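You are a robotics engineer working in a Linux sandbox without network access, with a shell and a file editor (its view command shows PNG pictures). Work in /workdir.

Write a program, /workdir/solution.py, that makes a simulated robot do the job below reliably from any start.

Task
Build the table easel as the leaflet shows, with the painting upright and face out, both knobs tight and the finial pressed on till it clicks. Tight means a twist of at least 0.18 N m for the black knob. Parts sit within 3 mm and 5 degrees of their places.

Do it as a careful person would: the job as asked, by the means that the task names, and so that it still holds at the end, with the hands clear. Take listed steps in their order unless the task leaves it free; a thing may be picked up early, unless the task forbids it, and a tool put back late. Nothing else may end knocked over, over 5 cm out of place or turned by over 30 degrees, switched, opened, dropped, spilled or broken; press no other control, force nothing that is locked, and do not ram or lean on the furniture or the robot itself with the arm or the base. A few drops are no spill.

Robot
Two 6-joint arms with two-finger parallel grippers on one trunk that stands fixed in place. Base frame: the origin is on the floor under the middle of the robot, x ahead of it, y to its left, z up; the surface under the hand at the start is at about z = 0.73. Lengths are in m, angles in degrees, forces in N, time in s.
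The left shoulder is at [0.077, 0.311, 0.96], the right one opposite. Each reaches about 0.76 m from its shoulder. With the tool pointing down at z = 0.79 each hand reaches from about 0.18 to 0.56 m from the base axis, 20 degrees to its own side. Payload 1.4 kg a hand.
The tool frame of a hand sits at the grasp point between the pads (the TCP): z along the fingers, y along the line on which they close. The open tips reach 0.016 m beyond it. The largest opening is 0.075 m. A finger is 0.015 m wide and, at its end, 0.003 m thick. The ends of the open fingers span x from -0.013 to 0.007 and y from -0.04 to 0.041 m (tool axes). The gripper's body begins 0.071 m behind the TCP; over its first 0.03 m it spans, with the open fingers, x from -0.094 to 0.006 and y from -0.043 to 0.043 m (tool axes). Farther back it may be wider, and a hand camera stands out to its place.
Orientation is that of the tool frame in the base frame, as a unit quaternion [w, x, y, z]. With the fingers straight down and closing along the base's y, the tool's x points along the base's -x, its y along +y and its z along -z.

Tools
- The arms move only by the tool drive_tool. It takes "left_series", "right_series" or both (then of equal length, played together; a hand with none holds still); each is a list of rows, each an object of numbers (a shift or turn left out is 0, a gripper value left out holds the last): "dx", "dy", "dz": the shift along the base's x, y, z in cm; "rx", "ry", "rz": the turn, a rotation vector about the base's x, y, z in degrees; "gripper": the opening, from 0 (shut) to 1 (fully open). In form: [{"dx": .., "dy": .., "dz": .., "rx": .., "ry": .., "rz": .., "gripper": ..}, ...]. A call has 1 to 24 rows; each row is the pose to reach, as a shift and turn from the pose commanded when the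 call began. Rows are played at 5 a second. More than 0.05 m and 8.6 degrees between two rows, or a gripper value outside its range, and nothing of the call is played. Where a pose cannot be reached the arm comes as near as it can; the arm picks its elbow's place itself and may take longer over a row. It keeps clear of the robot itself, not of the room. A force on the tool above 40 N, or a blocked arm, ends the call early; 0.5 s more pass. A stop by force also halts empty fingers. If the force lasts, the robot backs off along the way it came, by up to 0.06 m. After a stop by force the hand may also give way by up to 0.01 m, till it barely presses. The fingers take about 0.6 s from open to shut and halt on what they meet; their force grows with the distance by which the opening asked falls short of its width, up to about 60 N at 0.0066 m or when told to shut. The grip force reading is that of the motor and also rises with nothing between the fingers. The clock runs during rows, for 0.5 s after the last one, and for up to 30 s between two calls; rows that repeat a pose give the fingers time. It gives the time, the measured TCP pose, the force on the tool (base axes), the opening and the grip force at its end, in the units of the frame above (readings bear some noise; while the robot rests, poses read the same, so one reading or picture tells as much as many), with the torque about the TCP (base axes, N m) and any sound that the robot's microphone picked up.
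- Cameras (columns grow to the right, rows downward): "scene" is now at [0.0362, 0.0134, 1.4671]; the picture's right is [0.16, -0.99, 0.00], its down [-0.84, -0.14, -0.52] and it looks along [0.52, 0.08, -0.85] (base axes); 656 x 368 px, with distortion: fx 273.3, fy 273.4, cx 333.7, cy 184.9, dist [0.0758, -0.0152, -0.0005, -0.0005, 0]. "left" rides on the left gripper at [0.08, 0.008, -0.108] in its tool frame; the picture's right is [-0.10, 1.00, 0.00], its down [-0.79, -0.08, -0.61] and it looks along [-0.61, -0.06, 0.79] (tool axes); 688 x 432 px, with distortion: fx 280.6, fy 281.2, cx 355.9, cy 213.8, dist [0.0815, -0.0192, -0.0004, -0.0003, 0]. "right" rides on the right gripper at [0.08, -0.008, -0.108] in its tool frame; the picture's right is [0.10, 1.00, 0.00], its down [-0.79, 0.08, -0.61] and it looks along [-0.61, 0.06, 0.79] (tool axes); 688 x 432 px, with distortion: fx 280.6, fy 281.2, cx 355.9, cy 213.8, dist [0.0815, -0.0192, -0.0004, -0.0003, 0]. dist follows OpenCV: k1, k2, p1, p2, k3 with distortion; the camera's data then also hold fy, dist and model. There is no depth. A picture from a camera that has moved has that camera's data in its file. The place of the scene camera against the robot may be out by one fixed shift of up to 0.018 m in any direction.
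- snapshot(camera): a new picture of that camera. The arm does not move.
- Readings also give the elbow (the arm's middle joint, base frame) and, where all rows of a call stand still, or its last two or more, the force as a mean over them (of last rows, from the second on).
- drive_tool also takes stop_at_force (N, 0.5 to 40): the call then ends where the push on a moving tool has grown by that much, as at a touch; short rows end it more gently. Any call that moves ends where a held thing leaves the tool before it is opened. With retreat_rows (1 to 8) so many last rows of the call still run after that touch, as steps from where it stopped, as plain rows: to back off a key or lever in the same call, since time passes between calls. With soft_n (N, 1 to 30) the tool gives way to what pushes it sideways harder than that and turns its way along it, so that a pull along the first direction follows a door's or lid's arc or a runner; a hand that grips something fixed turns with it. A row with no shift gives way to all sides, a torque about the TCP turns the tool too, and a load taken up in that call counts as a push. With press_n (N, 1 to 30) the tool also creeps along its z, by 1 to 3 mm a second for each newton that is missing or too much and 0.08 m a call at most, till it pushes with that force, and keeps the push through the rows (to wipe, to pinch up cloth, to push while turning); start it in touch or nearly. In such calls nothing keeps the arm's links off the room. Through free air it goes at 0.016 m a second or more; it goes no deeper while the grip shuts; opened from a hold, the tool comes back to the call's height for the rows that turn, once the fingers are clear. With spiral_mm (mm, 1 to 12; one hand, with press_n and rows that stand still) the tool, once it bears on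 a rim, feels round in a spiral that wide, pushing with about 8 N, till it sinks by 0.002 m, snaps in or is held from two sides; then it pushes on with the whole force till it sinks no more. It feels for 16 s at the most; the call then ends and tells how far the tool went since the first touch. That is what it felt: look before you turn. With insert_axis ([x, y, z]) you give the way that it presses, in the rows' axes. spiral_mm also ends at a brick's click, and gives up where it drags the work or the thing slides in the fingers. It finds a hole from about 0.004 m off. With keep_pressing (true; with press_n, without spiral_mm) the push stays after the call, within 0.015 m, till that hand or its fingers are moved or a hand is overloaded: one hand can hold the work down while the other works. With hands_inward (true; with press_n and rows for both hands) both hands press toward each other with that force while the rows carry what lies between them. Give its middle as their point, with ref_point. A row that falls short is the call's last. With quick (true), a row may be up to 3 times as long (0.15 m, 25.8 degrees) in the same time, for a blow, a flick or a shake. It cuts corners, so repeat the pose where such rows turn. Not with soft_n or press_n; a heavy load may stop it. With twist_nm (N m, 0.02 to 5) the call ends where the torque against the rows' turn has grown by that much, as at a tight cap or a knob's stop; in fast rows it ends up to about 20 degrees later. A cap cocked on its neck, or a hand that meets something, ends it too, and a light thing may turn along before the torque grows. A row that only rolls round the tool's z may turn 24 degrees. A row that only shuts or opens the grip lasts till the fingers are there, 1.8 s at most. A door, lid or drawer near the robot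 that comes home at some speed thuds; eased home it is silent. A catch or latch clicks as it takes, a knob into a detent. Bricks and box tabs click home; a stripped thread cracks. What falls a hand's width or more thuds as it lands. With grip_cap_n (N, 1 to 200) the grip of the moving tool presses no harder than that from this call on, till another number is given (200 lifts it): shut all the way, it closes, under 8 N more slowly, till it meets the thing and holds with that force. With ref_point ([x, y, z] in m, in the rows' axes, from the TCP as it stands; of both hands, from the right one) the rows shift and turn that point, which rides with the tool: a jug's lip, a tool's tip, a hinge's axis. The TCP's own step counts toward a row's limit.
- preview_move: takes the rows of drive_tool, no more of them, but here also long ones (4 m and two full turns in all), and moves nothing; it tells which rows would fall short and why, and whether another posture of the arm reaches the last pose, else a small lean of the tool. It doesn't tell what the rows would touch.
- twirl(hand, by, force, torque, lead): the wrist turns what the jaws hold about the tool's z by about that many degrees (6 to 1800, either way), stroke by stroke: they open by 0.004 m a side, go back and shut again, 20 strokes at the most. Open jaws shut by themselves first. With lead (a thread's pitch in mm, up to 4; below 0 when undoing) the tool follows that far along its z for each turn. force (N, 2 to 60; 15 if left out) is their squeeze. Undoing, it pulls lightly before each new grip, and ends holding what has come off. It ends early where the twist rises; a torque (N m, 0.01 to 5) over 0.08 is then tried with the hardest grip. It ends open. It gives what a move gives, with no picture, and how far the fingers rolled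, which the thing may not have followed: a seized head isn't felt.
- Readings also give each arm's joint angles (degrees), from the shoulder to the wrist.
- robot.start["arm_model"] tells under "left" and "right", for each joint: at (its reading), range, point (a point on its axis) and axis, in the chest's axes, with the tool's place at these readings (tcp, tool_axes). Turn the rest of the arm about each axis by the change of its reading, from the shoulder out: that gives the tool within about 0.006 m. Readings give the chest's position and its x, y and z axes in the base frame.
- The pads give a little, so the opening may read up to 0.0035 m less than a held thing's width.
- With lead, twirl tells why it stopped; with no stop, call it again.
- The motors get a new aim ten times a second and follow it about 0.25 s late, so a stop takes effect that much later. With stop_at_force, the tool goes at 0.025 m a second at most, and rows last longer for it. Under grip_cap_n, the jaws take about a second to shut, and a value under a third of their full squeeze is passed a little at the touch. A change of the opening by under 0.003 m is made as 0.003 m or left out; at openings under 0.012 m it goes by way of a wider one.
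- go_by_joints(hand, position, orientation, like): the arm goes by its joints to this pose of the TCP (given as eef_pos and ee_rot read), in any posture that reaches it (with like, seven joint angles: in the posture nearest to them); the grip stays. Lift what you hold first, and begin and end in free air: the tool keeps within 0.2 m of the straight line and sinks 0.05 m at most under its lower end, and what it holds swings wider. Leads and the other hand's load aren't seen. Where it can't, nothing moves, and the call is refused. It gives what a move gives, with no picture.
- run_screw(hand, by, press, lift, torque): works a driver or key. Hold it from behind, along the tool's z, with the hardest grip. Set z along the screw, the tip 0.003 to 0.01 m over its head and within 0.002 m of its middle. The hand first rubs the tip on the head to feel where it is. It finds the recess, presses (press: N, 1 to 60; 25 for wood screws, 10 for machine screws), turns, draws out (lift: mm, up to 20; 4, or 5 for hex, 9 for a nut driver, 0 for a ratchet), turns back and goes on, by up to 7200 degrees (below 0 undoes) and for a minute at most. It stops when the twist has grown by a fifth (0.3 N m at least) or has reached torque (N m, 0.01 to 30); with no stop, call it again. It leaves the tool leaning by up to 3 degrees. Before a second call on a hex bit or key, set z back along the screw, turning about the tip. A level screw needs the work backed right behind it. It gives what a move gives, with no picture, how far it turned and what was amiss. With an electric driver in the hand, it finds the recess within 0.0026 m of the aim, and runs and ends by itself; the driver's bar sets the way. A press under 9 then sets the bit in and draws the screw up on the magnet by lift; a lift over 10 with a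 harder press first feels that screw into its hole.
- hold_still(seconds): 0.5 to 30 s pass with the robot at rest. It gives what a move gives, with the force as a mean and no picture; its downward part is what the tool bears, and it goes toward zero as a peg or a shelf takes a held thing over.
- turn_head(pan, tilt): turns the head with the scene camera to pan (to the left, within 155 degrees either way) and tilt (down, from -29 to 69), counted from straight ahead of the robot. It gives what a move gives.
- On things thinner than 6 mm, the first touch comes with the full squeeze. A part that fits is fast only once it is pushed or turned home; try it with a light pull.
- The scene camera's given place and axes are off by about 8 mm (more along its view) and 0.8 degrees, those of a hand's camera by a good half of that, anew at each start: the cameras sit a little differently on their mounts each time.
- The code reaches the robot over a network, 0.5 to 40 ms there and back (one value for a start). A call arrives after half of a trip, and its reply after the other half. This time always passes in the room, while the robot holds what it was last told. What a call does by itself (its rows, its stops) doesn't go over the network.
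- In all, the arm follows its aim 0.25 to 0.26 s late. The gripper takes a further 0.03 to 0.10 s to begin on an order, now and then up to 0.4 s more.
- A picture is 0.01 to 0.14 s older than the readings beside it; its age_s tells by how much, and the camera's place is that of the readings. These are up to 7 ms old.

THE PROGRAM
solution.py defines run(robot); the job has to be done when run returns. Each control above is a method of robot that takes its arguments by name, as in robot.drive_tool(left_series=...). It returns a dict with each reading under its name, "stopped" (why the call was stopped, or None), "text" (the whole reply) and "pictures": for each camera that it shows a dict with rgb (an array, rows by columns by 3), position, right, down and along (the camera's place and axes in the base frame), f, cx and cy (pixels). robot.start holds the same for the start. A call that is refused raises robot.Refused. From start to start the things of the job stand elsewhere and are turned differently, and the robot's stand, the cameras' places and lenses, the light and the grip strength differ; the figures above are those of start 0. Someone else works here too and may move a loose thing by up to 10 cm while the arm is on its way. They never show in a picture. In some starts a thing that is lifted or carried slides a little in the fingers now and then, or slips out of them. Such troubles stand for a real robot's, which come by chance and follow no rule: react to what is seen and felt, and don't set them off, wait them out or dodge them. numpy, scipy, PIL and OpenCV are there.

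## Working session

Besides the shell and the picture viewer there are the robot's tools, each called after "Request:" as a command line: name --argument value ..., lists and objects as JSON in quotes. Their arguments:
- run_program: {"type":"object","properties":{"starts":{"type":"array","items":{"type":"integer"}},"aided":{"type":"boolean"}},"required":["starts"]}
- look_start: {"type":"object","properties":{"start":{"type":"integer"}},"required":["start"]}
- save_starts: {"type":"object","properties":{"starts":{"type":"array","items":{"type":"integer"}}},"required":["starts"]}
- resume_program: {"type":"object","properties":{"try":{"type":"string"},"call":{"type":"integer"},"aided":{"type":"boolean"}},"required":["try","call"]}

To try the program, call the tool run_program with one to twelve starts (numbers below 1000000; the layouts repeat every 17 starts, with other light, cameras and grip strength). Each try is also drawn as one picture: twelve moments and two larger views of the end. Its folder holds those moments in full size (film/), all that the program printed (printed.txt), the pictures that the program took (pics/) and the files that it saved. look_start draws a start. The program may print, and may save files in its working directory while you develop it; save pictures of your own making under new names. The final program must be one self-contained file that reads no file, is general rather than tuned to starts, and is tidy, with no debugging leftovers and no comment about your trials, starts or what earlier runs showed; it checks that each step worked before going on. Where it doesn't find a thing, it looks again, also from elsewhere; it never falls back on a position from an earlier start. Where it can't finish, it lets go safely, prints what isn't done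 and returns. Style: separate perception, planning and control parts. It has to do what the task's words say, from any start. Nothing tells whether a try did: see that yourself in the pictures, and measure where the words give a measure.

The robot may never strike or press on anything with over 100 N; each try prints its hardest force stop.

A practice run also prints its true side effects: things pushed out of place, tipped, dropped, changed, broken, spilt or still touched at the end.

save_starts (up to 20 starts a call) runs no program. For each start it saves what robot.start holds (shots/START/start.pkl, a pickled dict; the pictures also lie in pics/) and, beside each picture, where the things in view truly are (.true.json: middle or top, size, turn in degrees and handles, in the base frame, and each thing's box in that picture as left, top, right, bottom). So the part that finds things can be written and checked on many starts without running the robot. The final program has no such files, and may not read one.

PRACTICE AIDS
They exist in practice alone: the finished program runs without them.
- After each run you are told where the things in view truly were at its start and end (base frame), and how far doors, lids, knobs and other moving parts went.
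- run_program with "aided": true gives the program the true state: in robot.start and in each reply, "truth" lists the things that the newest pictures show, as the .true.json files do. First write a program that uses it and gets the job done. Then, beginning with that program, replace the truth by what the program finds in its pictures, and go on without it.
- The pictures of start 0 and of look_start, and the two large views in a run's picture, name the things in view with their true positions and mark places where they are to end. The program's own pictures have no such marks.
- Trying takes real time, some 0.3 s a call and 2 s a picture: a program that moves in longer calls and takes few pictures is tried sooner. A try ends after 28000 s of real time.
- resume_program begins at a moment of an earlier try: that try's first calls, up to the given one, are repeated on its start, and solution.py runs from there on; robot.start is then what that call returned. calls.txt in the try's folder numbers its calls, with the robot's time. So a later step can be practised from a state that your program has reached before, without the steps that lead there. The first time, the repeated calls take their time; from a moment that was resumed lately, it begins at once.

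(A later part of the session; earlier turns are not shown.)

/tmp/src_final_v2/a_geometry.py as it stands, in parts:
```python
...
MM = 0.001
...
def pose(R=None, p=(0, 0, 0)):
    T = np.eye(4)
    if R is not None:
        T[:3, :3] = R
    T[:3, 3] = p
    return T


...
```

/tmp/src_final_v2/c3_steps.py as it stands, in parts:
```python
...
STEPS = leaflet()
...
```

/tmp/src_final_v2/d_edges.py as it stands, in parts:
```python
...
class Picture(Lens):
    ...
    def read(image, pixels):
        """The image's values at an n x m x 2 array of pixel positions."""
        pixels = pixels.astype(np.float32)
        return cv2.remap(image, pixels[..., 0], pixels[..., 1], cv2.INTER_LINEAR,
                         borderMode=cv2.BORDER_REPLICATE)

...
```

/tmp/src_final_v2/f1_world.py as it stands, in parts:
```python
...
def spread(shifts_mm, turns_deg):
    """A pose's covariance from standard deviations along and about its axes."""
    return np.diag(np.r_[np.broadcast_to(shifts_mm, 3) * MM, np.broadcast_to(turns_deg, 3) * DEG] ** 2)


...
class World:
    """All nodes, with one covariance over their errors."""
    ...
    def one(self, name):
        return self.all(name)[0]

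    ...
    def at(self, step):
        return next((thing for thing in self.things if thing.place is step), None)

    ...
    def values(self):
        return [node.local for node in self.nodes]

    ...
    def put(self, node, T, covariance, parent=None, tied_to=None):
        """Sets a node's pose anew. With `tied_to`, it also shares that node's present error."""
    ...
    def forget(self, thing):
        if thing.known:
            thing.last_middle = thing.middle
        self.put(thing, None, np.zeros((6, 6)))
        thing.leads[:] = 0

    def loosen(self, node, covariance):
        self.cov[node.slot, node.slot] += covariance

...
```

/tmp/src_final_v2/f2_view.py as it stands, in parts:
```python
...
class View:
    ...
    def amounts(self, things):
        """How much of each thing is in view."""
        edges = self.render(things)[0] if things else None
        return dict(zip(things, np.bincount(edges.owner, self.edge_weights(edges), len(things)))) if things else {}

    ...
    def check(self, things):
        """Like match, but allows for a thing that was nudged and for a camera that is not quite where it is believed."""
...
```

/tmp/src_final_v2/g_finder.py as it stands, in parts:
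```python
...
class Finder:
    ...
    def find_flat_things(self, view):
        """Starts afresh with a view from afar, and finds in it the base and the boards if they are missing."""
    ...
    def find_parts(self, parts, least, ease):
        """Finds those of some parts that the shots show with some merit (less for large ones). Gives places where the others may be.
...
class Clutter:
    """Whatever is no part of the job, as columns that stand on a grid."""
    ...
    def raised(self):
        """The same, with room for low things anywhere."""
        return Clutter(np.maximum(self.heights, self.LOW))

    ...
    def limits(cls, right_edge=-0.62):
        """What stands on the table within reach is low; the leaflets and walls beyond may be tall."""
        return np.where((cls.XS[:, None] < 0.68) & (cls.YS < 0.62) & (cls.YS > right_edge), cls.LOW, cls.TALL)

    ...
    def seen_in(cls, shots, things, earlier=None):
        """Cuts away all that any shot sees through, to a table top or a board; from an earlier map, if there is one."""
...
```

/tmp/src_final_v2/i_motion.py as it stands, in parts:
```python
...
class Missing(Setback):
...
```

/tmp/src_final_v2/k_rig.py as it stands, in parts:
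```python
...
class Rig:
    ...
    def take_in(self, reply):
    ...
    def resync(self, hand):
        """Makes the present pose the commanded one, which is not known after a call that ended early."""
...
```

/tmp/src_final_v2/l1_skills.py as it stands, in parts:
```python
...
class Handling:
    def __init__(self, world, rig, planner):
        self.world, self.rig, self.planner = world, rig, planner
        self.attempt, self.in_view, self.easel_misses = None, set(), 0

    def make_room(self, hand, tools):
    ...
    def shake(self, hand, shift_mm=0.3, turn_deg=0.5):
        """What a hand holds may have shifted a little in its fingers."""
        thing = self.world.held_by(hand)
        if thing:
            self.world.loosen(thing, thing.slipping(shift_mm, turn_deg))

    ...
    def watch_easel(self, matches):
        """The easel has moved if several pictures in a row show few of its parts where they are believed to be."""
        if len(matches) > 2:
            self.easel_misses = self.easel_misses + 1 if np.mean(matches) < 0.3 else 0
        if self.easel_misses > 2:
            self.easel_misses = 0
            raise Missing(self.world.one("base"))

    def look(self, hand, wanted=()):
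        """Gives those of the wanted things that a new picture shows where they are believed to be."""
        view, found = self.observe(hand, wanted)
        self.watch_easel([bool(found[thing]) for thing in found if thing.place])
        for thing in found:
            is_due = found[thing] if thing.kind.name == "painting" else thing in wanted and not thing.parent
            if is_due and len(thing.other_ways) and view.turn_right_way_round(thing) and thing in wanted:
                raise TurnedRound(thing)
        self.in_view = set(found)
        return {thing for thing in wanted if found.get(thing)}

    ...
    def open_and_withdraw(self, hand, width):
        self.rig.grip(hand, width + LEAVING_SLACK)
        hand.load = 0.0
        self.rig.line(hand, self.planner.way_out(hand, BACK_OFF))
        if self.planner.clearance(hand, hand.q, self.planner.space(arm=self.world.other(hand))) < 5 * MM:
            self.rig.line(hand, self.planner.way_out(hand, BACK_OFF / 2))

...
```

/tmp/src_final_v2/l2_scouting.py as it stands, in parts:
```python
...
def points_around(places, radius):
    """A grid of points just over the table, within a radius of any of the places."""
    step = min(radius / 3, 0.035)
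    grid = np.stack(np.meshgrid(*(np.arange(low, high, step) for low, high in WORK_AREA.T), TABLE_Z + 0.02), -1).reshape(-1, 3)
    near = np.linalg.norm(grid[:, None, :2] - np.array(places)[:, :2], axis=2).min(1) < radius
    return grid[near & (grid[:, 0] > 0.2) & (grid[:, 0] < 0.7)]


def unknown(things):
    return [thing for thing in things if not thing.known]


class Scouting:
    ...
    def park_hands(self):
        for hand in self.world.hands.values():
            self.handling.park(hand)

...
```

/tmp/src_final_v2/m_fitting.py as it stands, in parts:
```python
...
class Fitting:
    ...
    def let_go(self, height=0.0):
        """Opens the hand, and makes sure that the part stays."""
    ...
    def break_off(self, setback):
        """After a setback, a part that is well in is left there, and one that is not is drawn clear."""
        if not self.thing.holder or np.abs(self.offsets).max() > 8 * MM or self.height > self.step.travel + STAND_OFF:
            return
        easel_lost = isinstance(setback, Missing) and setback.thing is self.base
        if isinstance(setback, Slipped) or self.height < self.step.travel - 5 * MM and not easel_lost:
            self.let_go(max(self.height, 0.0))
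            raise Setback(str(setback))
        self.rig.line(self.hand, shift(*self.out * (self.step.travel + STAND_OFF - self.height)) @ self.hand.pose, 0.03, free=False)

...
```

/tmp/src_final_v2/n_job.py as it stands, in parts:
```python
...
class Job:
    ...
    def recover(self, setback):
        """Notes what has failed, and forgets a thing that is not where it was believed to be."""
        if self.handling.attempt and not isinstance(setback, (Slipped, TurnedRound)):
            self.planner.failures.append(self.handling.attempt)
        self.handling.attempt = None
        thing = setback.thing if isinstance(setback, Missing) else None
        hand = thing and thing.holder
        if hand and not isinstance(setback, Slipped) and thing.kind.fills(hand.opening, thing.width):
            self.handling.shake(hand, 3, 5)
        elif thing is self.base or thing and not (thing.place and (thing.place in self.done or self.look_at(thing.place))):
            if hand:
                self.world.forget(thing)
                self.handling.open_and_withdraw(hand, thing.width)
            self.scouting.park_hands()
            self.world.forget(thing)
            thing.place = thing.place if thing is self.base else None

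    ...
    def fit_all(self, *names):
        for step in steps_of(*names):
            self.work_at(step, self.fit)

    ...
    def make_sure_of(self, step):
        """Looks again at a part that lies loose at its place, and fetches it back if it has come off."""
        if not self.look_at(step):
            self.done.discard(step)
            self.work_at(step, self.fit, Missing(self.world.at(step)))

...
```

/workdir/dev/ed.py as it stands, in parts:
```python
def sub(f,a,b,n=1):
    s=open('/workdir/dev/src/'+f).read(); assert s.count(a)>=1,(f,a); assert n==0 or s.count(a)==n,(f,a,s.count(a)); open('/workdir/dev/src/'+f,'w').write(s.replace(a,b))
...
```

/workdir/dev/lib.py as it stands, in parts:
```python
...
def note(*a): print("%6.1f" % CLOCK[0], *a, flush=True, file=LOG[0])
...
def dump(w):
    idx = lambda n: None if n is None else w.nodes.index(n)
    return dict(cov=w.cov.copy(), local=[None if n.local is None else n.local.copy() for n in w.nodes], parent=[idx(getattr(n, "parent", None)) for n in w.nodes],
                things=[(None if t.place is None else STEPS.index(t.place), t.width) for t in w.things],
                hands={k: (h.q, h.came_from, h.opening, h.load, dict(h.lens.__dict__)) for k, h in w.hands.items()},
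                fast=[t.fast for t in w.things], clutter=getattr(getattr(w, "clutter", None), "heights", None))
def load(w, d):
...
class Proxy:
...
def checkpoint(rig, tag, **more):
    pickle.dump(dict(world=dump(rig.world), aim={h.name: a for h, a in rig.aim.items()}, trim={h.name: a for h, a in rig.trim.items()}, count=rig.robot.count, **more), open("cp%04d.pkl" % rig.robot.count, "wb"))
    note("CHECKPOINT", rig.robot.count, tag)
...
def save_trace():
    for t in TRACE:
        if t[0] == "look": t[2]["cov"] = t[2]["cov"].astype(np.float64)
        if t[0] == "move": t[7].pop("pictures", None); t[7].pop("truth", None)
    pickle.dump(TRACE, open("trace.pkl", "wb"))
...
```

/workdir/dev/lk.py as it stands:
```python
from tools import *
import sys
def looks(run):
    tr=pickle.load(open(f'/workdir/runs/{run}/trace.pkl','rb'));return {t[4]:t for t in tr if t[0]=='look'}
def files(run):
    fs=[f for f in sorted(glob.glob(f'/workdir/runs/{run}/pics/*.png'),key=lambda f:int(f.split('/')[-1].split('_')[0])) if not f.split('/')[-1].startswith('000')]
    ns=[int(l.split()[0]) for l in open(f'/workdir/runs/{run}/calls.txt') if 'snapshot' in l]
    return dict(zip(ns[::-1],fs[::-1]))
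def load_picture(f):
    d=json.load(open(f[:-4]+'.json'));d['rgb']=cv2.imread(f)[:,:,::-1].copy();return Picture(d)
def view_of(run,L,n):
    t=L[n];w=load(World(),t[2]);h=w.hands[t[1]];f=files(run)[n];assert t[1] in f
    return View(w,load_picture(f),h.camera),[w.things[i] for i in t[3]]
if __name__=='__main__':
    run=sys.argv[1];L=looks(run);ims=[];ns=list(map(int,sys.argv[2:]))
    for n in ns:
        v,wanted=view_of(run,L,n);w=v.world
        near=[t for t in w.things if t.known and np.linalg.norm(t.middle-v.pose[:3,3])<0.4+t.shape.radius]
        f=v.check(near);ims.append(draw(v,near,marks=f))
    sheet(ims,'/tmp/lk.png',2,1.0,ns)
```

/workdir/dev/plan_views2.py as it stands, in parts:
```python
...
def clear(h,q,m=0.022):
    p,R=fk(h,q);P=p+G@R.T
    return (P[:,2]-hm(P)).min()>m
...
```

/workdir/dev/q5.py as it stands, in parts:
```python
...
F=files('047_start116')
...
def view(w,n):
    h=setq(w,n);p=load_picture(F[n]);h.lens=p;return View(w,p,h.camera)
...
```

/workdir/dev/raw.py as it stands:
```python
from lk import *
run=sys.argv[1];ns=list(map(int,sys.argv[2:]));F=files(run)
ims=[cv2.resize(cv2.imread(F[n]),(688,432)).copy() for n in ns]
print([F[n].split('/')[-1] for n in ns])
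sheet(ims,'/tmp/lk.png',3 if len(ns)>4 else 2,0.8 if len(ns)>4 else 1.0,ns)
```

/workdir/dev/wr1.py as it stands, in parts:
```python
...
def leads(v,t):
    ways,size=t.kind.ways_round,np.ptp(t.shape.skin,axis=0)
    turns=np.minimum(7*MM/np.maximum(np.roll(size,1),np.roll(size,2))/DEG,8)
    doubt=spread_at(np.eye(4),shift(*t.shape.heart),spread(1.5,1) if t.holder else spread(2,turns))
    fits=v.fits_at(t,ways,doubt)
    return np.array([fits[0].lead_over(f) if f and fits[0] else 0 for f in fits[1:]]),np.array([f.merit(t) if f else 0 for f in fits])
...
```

```bash
cd /workdir/dev; cat > q6.py <<'E'
from q5 import *
w=load(World(),pickle.load(open('/tmp/w116.pkl','rb')));P=w.one('painting');E=[t for t in w.things if t.known]
for n in [n for n in sorted(F) if 441<n<475 and 'scene' not in F[n]]:
    v=view(w,n);w.loosen(P,0.3*P.surprises);r=v.check(E);print(n,v.camera.parent.name,[(t.kind.name,round(float(m),2)) for t,m in r.items()],v.amounts([P])[P].round())
E
python q6.py; python raw.py 047_start116 440 443 445 448 450 453 2>&1 | tail -3; ls ../runs/047_start116/pics | grep png | sed -n 215,260p | tr '\n' ' '
```

```text
443 left [('base', 0.0), ('mast', 0.9), ('ledge', 0.83), ('painting', 0.0), ('upright', 0.73), ('upright', 0.6), ('peg', 0.55)] 23.0
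445 left [('ledge', 0.76), ('base', 0.81), ('painting', 0.0), ('mast', 0.69), ('upright', 0.74), ('upright', 0.75), ('peg', 0.75), ('peg', 0.59)] 31.0
447 right [('ledge', 0.74), ('upright', 0.78), ('base', 0.72), ('upright', 0.64), ('mast', 0.9), ('painting', 0.66), ('peg', 0.66)] 19.0
448 left [('ledge', 0.76), ('base', 0.83), ('painting', 0.0), ('mast', 0.67), ('upright', 0.74), ('peg', 0.61), ('peg', 0.72), ('upright', 0.79)] 31.0
450 left [('base', 0.71), ('painting', 0.0), ('upright', 0.88), ('upright', 0.8), ('ledge', 0.87), ('mast', 0.73)] 32.0
453 left [('base', 0.57), ('ledge', 0.72), ('painting', 0.0), ('upright', 0.86)] 50.0
455 left [('painting', 0.0), ('ledge', 0.79), ('base', 0.0), ('upright', 0.86)] 46.0
460 right [] 0
464 right [] 0
466 right [] 0
471 right [] 0
473 right [('mast', 0.64), ('upright', 0.79)] 1.0
['480_left.png', '483_left.png', '485_left.png', '488_left.png', '490_left.png', '493_left.png']
479_right.png 480_left.png 483_left.png 485_left.png 487_right.png 488_left.png 490_left.png 493_left.png 495_left.png 498_scene.png 501_right.png 505_right.png 507_right.png 512_right.png 514_right.png 517_left.png 519_left.png 526_left.png 532_left.png 535_right.png 538_left.png 539_right.png 541_left.png 542_right.png 546_left.png 547_right.png 551_right.png 553_right.png 556_right.png 557_left.png 558_right.png 560_right.png 562_right.png 564_right.png 567_left.png 569_left.png 571_left.png 572_right.png 573_left.png 576_scene.png 579_left.png 582_left.png 584_left.png 587_left.png 590_left.png 593_right.png 
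```

View /tmp/lk.png

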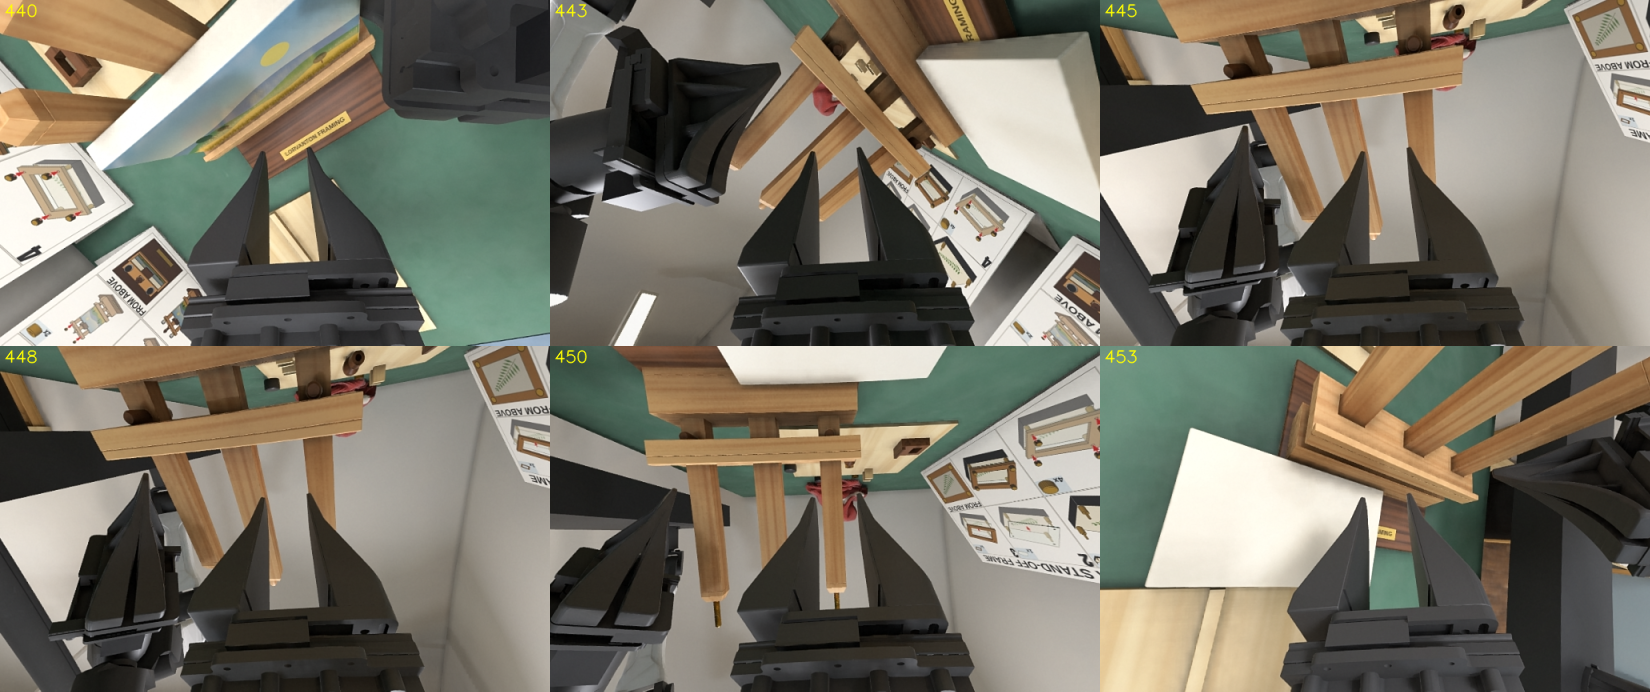

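```bash
cd /workdir; ls runs/*/log.txt | tail -40 | tr '\n' ' '; grep -h "look .*bad" runs/042_start100/log.txt | sed -n 150,175p | cut -c1-220
```

```text
runs/031_start28/log.txt runs/031_start37/log.txt runs/031_start39/log.txt runs/031_start42/log.txt runs/032_start28/log.txt runs/032_start37/log.txt runs/032_start42/log.txt runs/032_start44/log.txt runs/033_start57/log.txt runs/033_start59/log.txt runs/033_start60/log.txt runs/033_start63/log.txt runs/034_start64/log.txt runs/034_start65/log.txt runs/034_start76/log.txt runs/034_start80/log.txt runs/035_start75/log.txt runs/035_start81/log.txt runs/035_start82/log.txt runs/035_start83/log.txt runs/036_start82/log.txt runs/037_start82/log.txt runs/037_start83/log.txt runs/038_start84/log.txt runs/038_start85/log.txt runs/038_start86/log.txt runs/038_start87/log.txt runs/039_start95/log.txt runs/040_start88/log.txt runs/040_start89/log.txt runs/040_start90/log.txt runs/040_start91/log.txt runs/041_start96/log.txt runs/041_start97/log.txt runs/041_start98/log.txt runs/041_start99/log.txt runs/042_start100/log.txt runs/042_start101/log.txt runs/042_start114/log.txt runs/042_start115/log.txt  845.7   look left #450 3 bad: [] [('holder', 0.87, '[0.0 -0.4 -0.1|-0.2 -0.0 0.0]')]
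 850.8   look left #452 1 bad: [] [('holder', 0.94, '[0.0 -0.1 -0.1|-0.0 0.0 0.0]')]
 857.4   look right #455 2 bad: [] [('holder', 0.85, '[0.5 1.5 -0.7|0.0 0.2 0.2]')]
 859.3   look right #457 2 bad: [] [('holder', 0.83, '[0.3 0.3 -0.4|0.0 0.1 0.0]')]
 874.5   look right #467 2 bad: [] [('holder', 0.81, '[0.6 -0.1 -0.4|0.2 -0.1 -0.0]')]
 889.1   look right #472 6 bad: [] [('holder', 0.87, '[0.2 0.0 0.1|0.2 -0.3 -0.1]'), ('mast', 0.87, '[0.5 0.3 -0.1|0.0 -0.1 -0.1]')]
 892.9   look right #475 6 bad: [] [('holder', 0.87, '[0.2 0.0 0.1|0.2 -0.1 -0.0]'), ('mast', 0.87, '[-0.4 0.5 0.3|0.0 0.1 -0.0]')]
 895.9   look right #477 8 bad: [] [('holder', 0.81, '[0.1 -0.0 -0.0|0.1 -0.0 0.0]'), ('mast', 0.82, '[0.2 -0.5 -0.3|-0.0 -0.1 -0.1]')]
 902.0   look right #481 9 bad: [] [('holder', 0.91, '[-0.0 0.9 -0.2|0.0 0.3 -0.1]')]
 902.0   look left #482 5 bad: [] [('holder', None, '[-0.1 0.4 0.0|0.1 -0.1 0.0]')]
 912.0   look left #487 2 bad: [] [('rail', 0.64, '[-3.3 0.5 1.8|-0.3 0.1 0.2]')]
 913.9   look left #489 2 bad: [] [('rail', 0.69, '[-0.7 0.2 -0.1|0.1 0.2 0.6]')]
 920.6   look left #494 2 bad: [] [('rail', 0.91, '[-8.0 -0.1 -0.1|-0.2 0.7 0.0]')]
 929.1   look left #498 7 bad: [] [('rail', 0.95, '[-0.3 0.0 -0.0|0.1 0.0 -0.0]'), ('upright', None, '[0.5 0.5 -0.3|0.0 -0.1 -0.1]'), ('upright', 0.83, '[0.5 0.4 -0.1|0.0 -0.1 -0.1]')]
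 933.7   look right #500 9 bad: [] [('rail', 0.88, '[0.6 -0.4 -0.3|-0.0 -0.3 -0.0]'), ('upright', 0.83, '[0.3 -0.8 0.2|-0.0 -0.0 0.0]'), ('upright', 0.82, '[0.3 -0.8 0.2|-0.1 -0.0 0.1]')]
 937.5   look left #503 6 bad: [] [('rail', 0.96, '[-0.2 -0.0 -0.1|0.1 -0.1 0.0]'), ('upright', None, '[0.3 0.0 -0.8|0.0 -0.1 0.1]'), ('upright', 0.84, '[0.2 0.2 -0.5|0.0 -0.1 0.1]')]
 937.5   look right #504 9 bad: [] [('rail', 0.91, '[0.3 -0.5 0.2|-0.1 -0.0 0.0]'), ('upright', 0.86, '[0.4 -0.8 0.1|-0.1 -0.0 0.0]'), ('upright', 0.81, '[0.4 -0.8 0.2|-0.1 -0.0 0.0]')]
 939.8   look left #506 7 bad: ['mast'] [('rail', 0.96, '[-0.1 -0.1 0.0|0.0 -0.0 0.0]'), ('upright', None, '[-0.1 -0.7 -0.1|-0.1 -0.0 0.2]'), ('upright', 0.89, '[-0.1 -0.2 0.0|-0.1 -0.0 0.2]')]
 939.8   look right #507 8 bad: [] [('rail', 0.88, '[-0.0 -0.0 -0.1|-0.1 -0.1 -0.0]'), ('upright', 0.88, '[0.0 -0.1 0.0|-0.0 -0.0 -0.1]'), ('upright', 0.81, '[0.0 -0.2 0.0|-0.0 -0.0 -0.0]')]
 943.4   look left #510 6 bad: [] [('rail', 0.93, '[-0.3 0.4 0.1|-0.0 0.1 -0.4]')]
 943.4   look right #511 9 bad: [] [('rail', 0.9, '[0.4 -0.1 0.1|-0.2 -0.0 -0.0]')]
 956.4   look right #517 9 bad: [] [('collar', 0.9, '[0.2 0.1 0.4|-0.1 -0.1 -0.0]')]
 958.4   look right #519 8 bad: [] [('collar', 0.9, '[-0.2 0.6 -0.5|-0.1 -0.0 -0.1]')]
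 965.1   look right #524 6 bad: [] [('collar', 0.85, '[-0.5 -0.2 0.0|-0.9 2.7 -0.0]')]
 971.1   look right #527 5 bad: [] [('collar', 0.86, '[-0.0 -0.0 0.1|0.4 -0.3 -0.0]'), ('upright', 0.79, '[0.1 -0.4 0.7|-0.1 0.0 -0.0]')]
 974.3   look left #529 9 bad: [] [('collar', 0.63, '[-0.8 -1.0 0.1|-0.3 0.3 0.0]'), ('upright', 0.87, '[-0.2 -0.3 0.1|-0.0 0.0 -0.0]')]
```

```bash
cd /workdir; python - <<'E'
import glob,re
for f in sorted(glob.glob('runs/03[3-9]*/log.txt')+glob.glob('runs/04*/log.txt')):
    L=open(f).read().split('\n');on=False;s='';st=''
    for l in L:
        m=re.search(r'STEP (.*)',l)
        if m:
            st=m[1]
            if on: s+='['+st.split()[-1][:2]+']'
        if st=='painting' and ' placed ' in l: on=True
        m=re.search(r'look \w+ #\d+ \d+ bad: (\[.*?\])',l)
        if on and m: s+='X' if 'painting' in m[1] else '.'
    print(f[5:17],s[:190])
E
```

```text
033_start57/ [ho]..[ho].......................[ra]..........[co]..........[co]..............[kn]....................[pe]........[pe]X.[kn].............................[pe]........[pe]....[fi]............
033_start59/ 
033_start60/ [ho].............[ra]...........[co]............[co]..............[kn].........................[pe]...........[kn].........X............[pe].......[fi]..................X.[pe].....[pe]......
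033_start63/ 
034_start64/ 
034_start65/ 
034_start76/ [ho]................[ra]..........[co].....X..XX..[co].....................[kn]X..........................[kn].......................[pe]................[pe]....[fi]......................[pa
034_start80/ [ho]................[ra]................[co]...........[co]..............[kn].......................[kn]......................[pe].............[fi].......................[pe]...............
035_start75/ [ho]..[ho].......................[ra]...................................[ra][co]...........[co]..............[pe][kn]......[kn]..............................[kn].X[kn]..[kn]......[pe].......
035_start81/ 
035_start82/ [ho]...............[ra]...........[co]..............[co]................[pe][pe]....[pe]....[kn]..........................[kn].................[pe]...............[fi]........................
035_start83/ ..[ho].................[ra]...........[co].X.........[co]...............[kn].........................[pe].................[kn]....................X.[pe].........[fi].......................[p
036_start82/ 
037_start82/ 
037_start83/ 
038_start84/ .......[ho]...............[ra].....X.....[co]...........[co].............X..[pe]...........[pe].............[pe]..[kn]......................[pe]..............[pe]..............[pe]...[kn]...
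038_start85/ [ho]...............[ra]...........[co]..........[co]...............[kn].........................[kn].........................[pe].....[fi].........................[pe].......................
038_start86/ [ho]................[ra]...........[co]...........................[co]........[co]...................[pe]..........[kn]..........................[pe]..[kn]....................[pe]...........
038_start87/ [ho]...............[ra]..............[co]............[co].[co].......X................[pe]................[pe].X....[kn]......................X[pe].................[pe]...[kn]...............
039_start95/ [ho]................[ra]...........[co]..............[co].....................................[pe]..........[kn].[kn]...............................................[kn].....................[
040_start88/ [ho]................[ra]...............[co]..............[co]................[pe]..[kn].............................X.......[pe]..........[kn].......................[pe]..[fi]...............
040_start89/ [ho]...............[ra]...................[co]...........[co].............X...[kn]..........................[kn].........................[fi].........................[pe]................
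040_start90/ ..[ho].................[ra]...X.......[co]...........[co]..........X.....[pe]........[kn].......................[kn]........................[pe]X.....................[fi]....................
040_start91/ [ho]................[ra]..............[co]...........[co]................[kn]...................................[pe]................[kn]......................[pe]........[fi]................
041_start96/ [ho]................[ra]........[co]...........[co]...............[kn].........................[pe].............[pe]...X...[kn]..[kn]..............................X...[fi]...................
041_start97/ [ho]...............[ra]..[ra]...............[co]...........[co].................[kn]..........................[kn]....................[fi].........................
041_start98/ [ho]................[ra]...........[co]...........[co]..............X[kn].................................[kn]................................[pe]............[fi]......................[pe]..
041_start99/ [ho]................[ra]..............[co]...........[co]..................[kn].....................[kn]..................[kn]...........[kn]..........[pe]..............[kn].................
042_start100 [ho]..................[ra]...........[co].........[co].[co].................X...[pe]........[kn]...................[kn]...............[kn].......[pe]........[kn].......X.[pe]................
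042_start101 [ho]........X......[ra]...........[co].............X.X...[co]...........X..........[kn]..................[kn]...............[kn]......X.....[pe]..........[kn]............[fi]..[fi]..........
042_start114 [ho].............[ra]............[co].............[co].............X....[kn].......................[kn]...........[kn].........[pe]...............X.[pe]........[kn]............[fi]..........
042_start115 ....[ho]................[ra]..............[co]...........[co]..................[kn]..............[kn]............[kn]...........[pe].................[kn].....[pe].........................[fi
```

```bash
cd /workdir/dev; grep -n "class Setback" -A32 src/*.py | cut -d- -f3- | head -50; sed -n 1,226p src/i_motion.py | sed -n '/def best_outlook/,/def best_overview/p'; grep -n "painting" src/c1_parts.py
```

```text
src/i_motion.py:12:class Setback(Exception):
    """Something did not go as planned; the message tells what."""


class Stopped(Setback):
    """The robot has ended a call early."""


class OutOfReach(Setback):
    def __init__(self, thing):
        super().__init__(f"no hand can reach the {thing.place.name}")


class TurnedRound(Setback):
    def __init__(self, thing):
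        super().__init__(f"the {thing.kind.name} is another way round than it seemed")


class Missing(Setback):
    def __init__(self, thing, what="is not where it was"):
        super().__init__(f"the {thing.kind.name} {what}")
        self.thing = thing


class Slipped(Missing):
    def __init__(self, thing):
        super().__init__(thing, "slipped out of the fingers")


def join_trees(ends, targets, advance):
    """Grows a tree of ways from each end toward the targets, till they meet; gives the whole way."""
    trees = [[[end]] for end in ends]

    def best_outlook(self, hand, nodes, foci, doubt, space, shunned):
        """The posture whose picture of the nodes would leave the least doubt(covariance), and that doubt."""
        def rated(posture):
            return posture, math.prod(self.judge_view(hand, posture, lambda view: doubt(view.promise(nodes))))

        is_shunned = any(np.linalg.norm(hand.camera.pose[:3, 3] - place) < 0.01 for place in shunned)
        best = (hand.q, math.inf) if is_shunned else rated(hand.q)
        for focus, distances in itertools.product(foci, (CLOSE_RANGE, FAR_RANGE)):
            best = min([best, *map(rated, self.outlooks(hand, focus, space, distances, 14, shunned))], key=lambda pair: pair[1])
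            if best[1] < 0.9 * MM:
                break
        return best

    def best_close_look(self, thing):
        """The hand and the new posture whose picture would best tell which way round a part lies, or None."""
        longest = np.diag(np.ptp(thing.shape.skin, axis=0))[np.ptp(thing.shape.skin, axis=0).argmax()]
        foci, best = apply(thing.pose, thing.shape.heart + np.outer((-0.45, 0, 0.45), longest)), (2.0, None)
        for hand, focus in itertools.product([hand for hand in self.world.hands.values() if hand is not thing.holder], foci):
            for posture in self.outlooks(hand, focus, self.space(arm=self.world.other(hand)), CLOSE_RANGE, 8):
                amount, effort = self.judge_view(hand, posture, lambda view: view.telling(thing))
                best = max(best, (amount / effort * (effort > 1.03), (hand, posture)), key=lambda pair: pair[0])
        return best[1]

    def sight(self, lens, camera, unseen, points):
        """How well (0 to 1) a camera at that pose sees each point, and from which direction."""
        local = apply(inverse(camera), points)
        way, distance = unit(camera[:3, 3] - points), np.linalg.norm(local, axis=1)
        pixels = lens.project(local)
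        seen = (local[:, 2] > 0.05) & lens.inside(pixels, 20) & ~unseen.take(lens.index_of(pixels))
        for thing in self.world.things:
            if thing.known and apply(thing.pose, thing.shape.corners)[:, 2].max() > TABLE_Z + 0.045:
                back = inverse(thing.pose)
                seen &= ~thing.shape.hides(apply(back, camera[:3, 3]), apply(back, points))
        return seen * np.clip(way[:, 2] / 0.8, 0, 1) * np.minimum(0.3 / distance, 1) ** 2, way

    def best_overview(self, hand, points, shots):
119:def make_painting():
126:    return Kind("painting", shape, rests=[np.eye(4), turn_x(-90 * DEG), turn_x(90 * DEG)],
176:    """The fittings board, with the pegs' cradles at -y and the painting's blocks at +x."""
187:    make_painting(), make_holder(), make_rail(), make_collar(), make_knob(), make_finial(), make_tray(), make_board())}
190:         "painting": [at_mm(100, 0, 6) @ turn_z(side * 90 * DEG) for side in (-1, 1)]}
```

```bash
cd /workdir/dev; cat > e1.py <<'E'
from ed import *
sub('l1_skills.py','''        self.attempt, self.in_view, self.easel_misses = None, set(), 0
''','''        self.attempt, self.in_view, self.easel_misses, self.painting_misses = None, set(), 0, 0
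''')
sub('l1_skills.py','''    def look(self, hand, wanted=()):
''','''    def watch_painting(self, found):
        """The painting stands loose till the holder is on. It has come off if several pictures in a row show the ledge bare."""
        painting, ledge, holder = map(self.world.one, ("painting", "ledge", "holder"))
        if painting.place and not holder.place and painting in found and found.get(ledge):
            self.painting_misses = 0 if found[painting] else self.painting_misses + 1
        if self.painting_misses > 2:
            self.painting_misses = 0
            raise Missing(painting, "has come off the ledge")

    def look(self, hand, wanted=()):
''')
sub('l1_skills.py','''        self.watch_easel([bool(found[thing]) for thing in found if thing.place])
''','''        self.watch_easel([bool(found[thing]) for thing in found if thing.place])
        self.watch_painting(found)
''')
sub('m_fitting.py','''        """After a setback, a part that is well in is left there, and one that is not is drawn clear."""
''','''        """After a setback, a part is drawn clear, unless it is well in and nothing else is missing."""
''')
sub('m_fitting.py','''        easel_lost = isinstance(setback, Missing) and setback.thing is self.base
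        if isinstance(setback, Slipped) or self.height < self.step.travel - 5 * MM and not easel_lost:
''','''        other_lost = isinstance(setback, Missing) and setback.thing is not self.thing
        if isinstance(setback, Slipped) or self.height < self.step.travel - 5 * MM and not other_lost:
''')
sub('n_job.py','''            self.handling.shake(hand, 3, 5)
        elif thing is self.base''','''            self.handling.shake(hand, 3, 5)
        elif thing is self.world.one("painting") and thing.place in self.done:
            self.let_go()
            self.make_sure_of(thing.place)
        elif thing is self.base''')
E
python e1.py; cat > q7.py <<'E'
from q5 import *
w=load(World(),pickle.load(open('/tmp/w116.pkl','rb')));P=w.one('painting');E=[t for t in w.things if t.known]
for n in [n for n in sorted(F) if 474<n<498 and 'scene' not in F[n]]:
    v=view(w,n);r=v.check(E);print(n,v.camera.parent.name,[(t.kind.name,round(float(m),2)) for t,m in r.items()],v.amounts([P])[P].round())
E
python build.py; python q7.py; ls ../runs/047_start116/pics | grep png | sed -n 200,222p | tr '\n' ' '
```

```text
4175 lines
476 left [] 0
478 left [] 0
484 left [] 0
490 left [('mast', 0.68), ('upright', 0.79), ('upright', 0.0), ('painting', 0.0)] 21.0
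493 right [('upright', 0.78), ('mast', 0.8), ('ledge', 0.85), ('base', 0.79), ('painting', 0.0), ('upright', 0.7), ('peg', 0.64), ('peg', 0.56)] 27.0
496 left [('upright', 0.86), ('mast', 0.64), ('painting', 0.0), ('upright', 0.0)] 20.0
497 right [('upright', 0.78), ('ledge', 0.84), ('base', 0.8), ('mast', 0.71), ('painting', 0.0), ('upright', 0.7), ('peg', 0.79), ('peg', 0.61)] 27.0
448_right.png 449_left.png 451_right.png 452_left.png 455_right.png 456_left.png 458_right.png 460_right.png 465_right.png 467_right.png 469_right.png 472_right.png 473_left.png 475_left.png 477_left.png 479_right.png 480_left.png 483_left.png 485_left.png 487_right.png 488_left.png 490_left.png 493_left.png 
```

```bash
cd /workdir/dev; cat > e1.py <<'E'
from ed import *
sub('l1_skills.py','''        """The painting stands loose till the holder is on. It has come off if several pictures in a row show the ledge bare."""
        painting, ledge, holder = map(self.world.one, ("painting", "ledge", "holder"))
        if painting.place and not holder.place and painting in found and found.get(ledge):
            self.painting_misses = 0 if found[painting] else self.painting_misses + 1
''','''        """The painting stands loose till the holder is on. It has come off if several pictures in a row show the easel without it."""
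        painting = self.world.one("painting")
        if painting in matches and sum(matches.values()) > 1 and not self.world.one("holder").place:
            self.painting_misses = 0 if matches[painting] else self.painting_misses + 1
''')
sub('l1_skills.py','def watch_painting(self, found):','def watch_painting(self, matches):')
sub('l1_skills.py','''        self.watch_easel([bool(found[thing]) for thing in found if thing.place])
        self.watch_painting(found)
''','''        matches = {thing: bool(found[thing]) for thing in found if thing.place}
        self.watch_easel(list(matches.values()))
        self.watch_painting(matches)
''')
E
python e1.py; python - <<'E'
import pickle
d=pickle.load(open('/tmp/w116.pkl','rb'));pickle.dump(d,open('/tmp/w116b.pkl','wb'))
E
cat > r7.py <<'E'
def run(robot):
    try:
        job=Job(Proxy(robot));w,rig,sc=job.world,job.rig,job.scouting
        lenses={k:h.lens for k,h in w.hands.items()}
        load(w,pickle.loads(zlib.decompress(base64.b64decode(RESUME))));rig.robot.count=444
        for k,h in w.hands.items(): h.lens=lenses[k]
        rig.take_in(rig.robot.hold_still(seconds=0.5))
        L,R=w.hands['left'],w.hands['right'];P=w.one('painting');st=P.place
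        for h in (L,R): rig.resync(h)
        w.clutter=Clutter(np.where(Clutter.limits()>0.2,Clutter.limits(),0))
        job.handling.open_and_withdraw(R,0.02);sc.park_hands()
        local=P.local;w.forget(P);P.place=None
        w.clutter=Clutter(Clutter.limits());sc.find_flat_things()
        w.clutter=Clutter.seen_in(sc.finder.shots,w.things).raised()
        sc.find_parts(unknown(w.things),points_around([w.one(n).middle for n in('base','board')],0.25))
        w.clutter=Clutter.seen_in(sc.finder.shots,w.things);sc.finder.shots,sc.surveyed=[],True
        note('FALLEN',P.pose.round(3),P.middle)
        w.put(P,job.base.pose@local,spread(0.5,0.5),job.base,job.base);P.place=st;P.leads[:]=3
        job.site=job.base.pose;job.done={s for s in STEPS if w.at(s)}
        checkpoint(rig,'set',site=job.site)
        job.fit_all('holder')
        checkpoint(rig,'end',site=job.site)
    except Exception: traceback.print_exc(file=__import__('sys').stdout)
    save_trace()
E
python - <<'E'
import pickle
d=pickle.load(open('/tmp/w116.pkl','rb'))
for k,v in d['hands'].items(): d['hands'][k]=v[:4]+({},)
pickle.dump(d,open('/tmp/w116b.pkl','wb'))
E
python build.py r7.py /tmp/w116b.pkl
```

```text
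4176 lines
```

Request:
resume_program --try "047_start116" --call 441 --aided true

```text
start 116: the program ran to its end; ended at 1367 s after 246 calls; force stops 0; side effects: none; picture: runs/050_start116/film.png
truly, at the start (base frame, m): easel base middle [0.5, 0.068, 0.756], turned -90.0 degrees; easel upright middle [0.562, 0.225, 0.752], turned -88.0 degrees; stop peg middle [0.432, -0.092, 0.749], turned -91.0 degrees; brass collar middle [0.523, -0.228, 0.74], turned -159.0 degrees; easel upright middle [0.561, 0.279, 0.752], turned -88.0 degrees; stop peg middle [0.431, -0.142, 0.749], turned -91.0 degrees; easel mast middle [0.56, 0.335, 0.752], turned -88.0 degrees; easel ledge middle [0.539, 0.5, 0.754], turned -24.0 degrees; top rail middle [0.551, 0.397, 0.751], turned 2.0 degrees; landscape painting middle [0.527, -0.294, 0.791], turned 179.0 degrees; canvas holder middle [0.628, -0.126, 0.746], turned 89.0 degrees; black knob middle [0.387, -0.221, 0.744], turned 134.0 degrees; black knob middle [0.448, -0.358, 0.738], turned 21.0 degrees; walnut finial middle [0.523, -0.167, 0.747], turned 75.0 degrees; shipping label middle [0.383, 0.661, 0.805], turned -90.0 degrees; label feeder middle [0.409, 0.661, 0.767], turned -90.0 degrees
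truly, at the end (base frame, m): easel base middle [0.405, 0.064, 0.756], turned -180.0 degrees; easel upright middle [0.471, 0.039, 0.869], turned 0.0 degrees; stop peg middle [0.471, 0.051, 0.799], turned 169.0 degrees; brass collar middle [0.523, -0.228, 0.74], turned -159.0 degrees; easel upright middle [0.339, 0.039, 0.869], turned -180.0 degrees; stop peg middle [0.339, 0.053, 0.799], turned 178.0 degrees; brass collar middle [0.552, -0.353, 0.734], turned -160.0 degrees; easel mast middle [0.404, 0.039, 0.87], turned -180.0 degrees; easel ledge middle [0.405, 0.057, 0.815], turned -180.0 degrees; top rail middle [0.551, 0.396, 0.751], turned 2.0 degrees; landscape painting middle [0.406, 0.054, 0.874], turned -180.0 degrees; canvas holder middle [0.404, 0.035, 0.931], turned 180.0 degrees; black knob middle [0.387, -0.221, 0.744], turned 134.0 degrees; black knob middle [0.448, -0.358, 0.738], turned 21.0 degrees; walnut finial middle [0.519, -0.165, 0.747], turned 142.0 degrees; red team shirt middle [0.516, -0.489, 0.765], its own corners (two of the hem, then the upper outer ends) [[0.436, -0.483, 0.732], [0.515, -0.463, 0.731], [0.534, -0.587, 0.731], [0.456, -0.416, 0.733]], the middle of its top edge [0.608, -0.541, 0.732], 18% lying open
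holder: the right arm cannot reach that far
holder: the painting has come off the ledge
painting: the painting is another way round than it seemed
holder: the holder is not where it was
```

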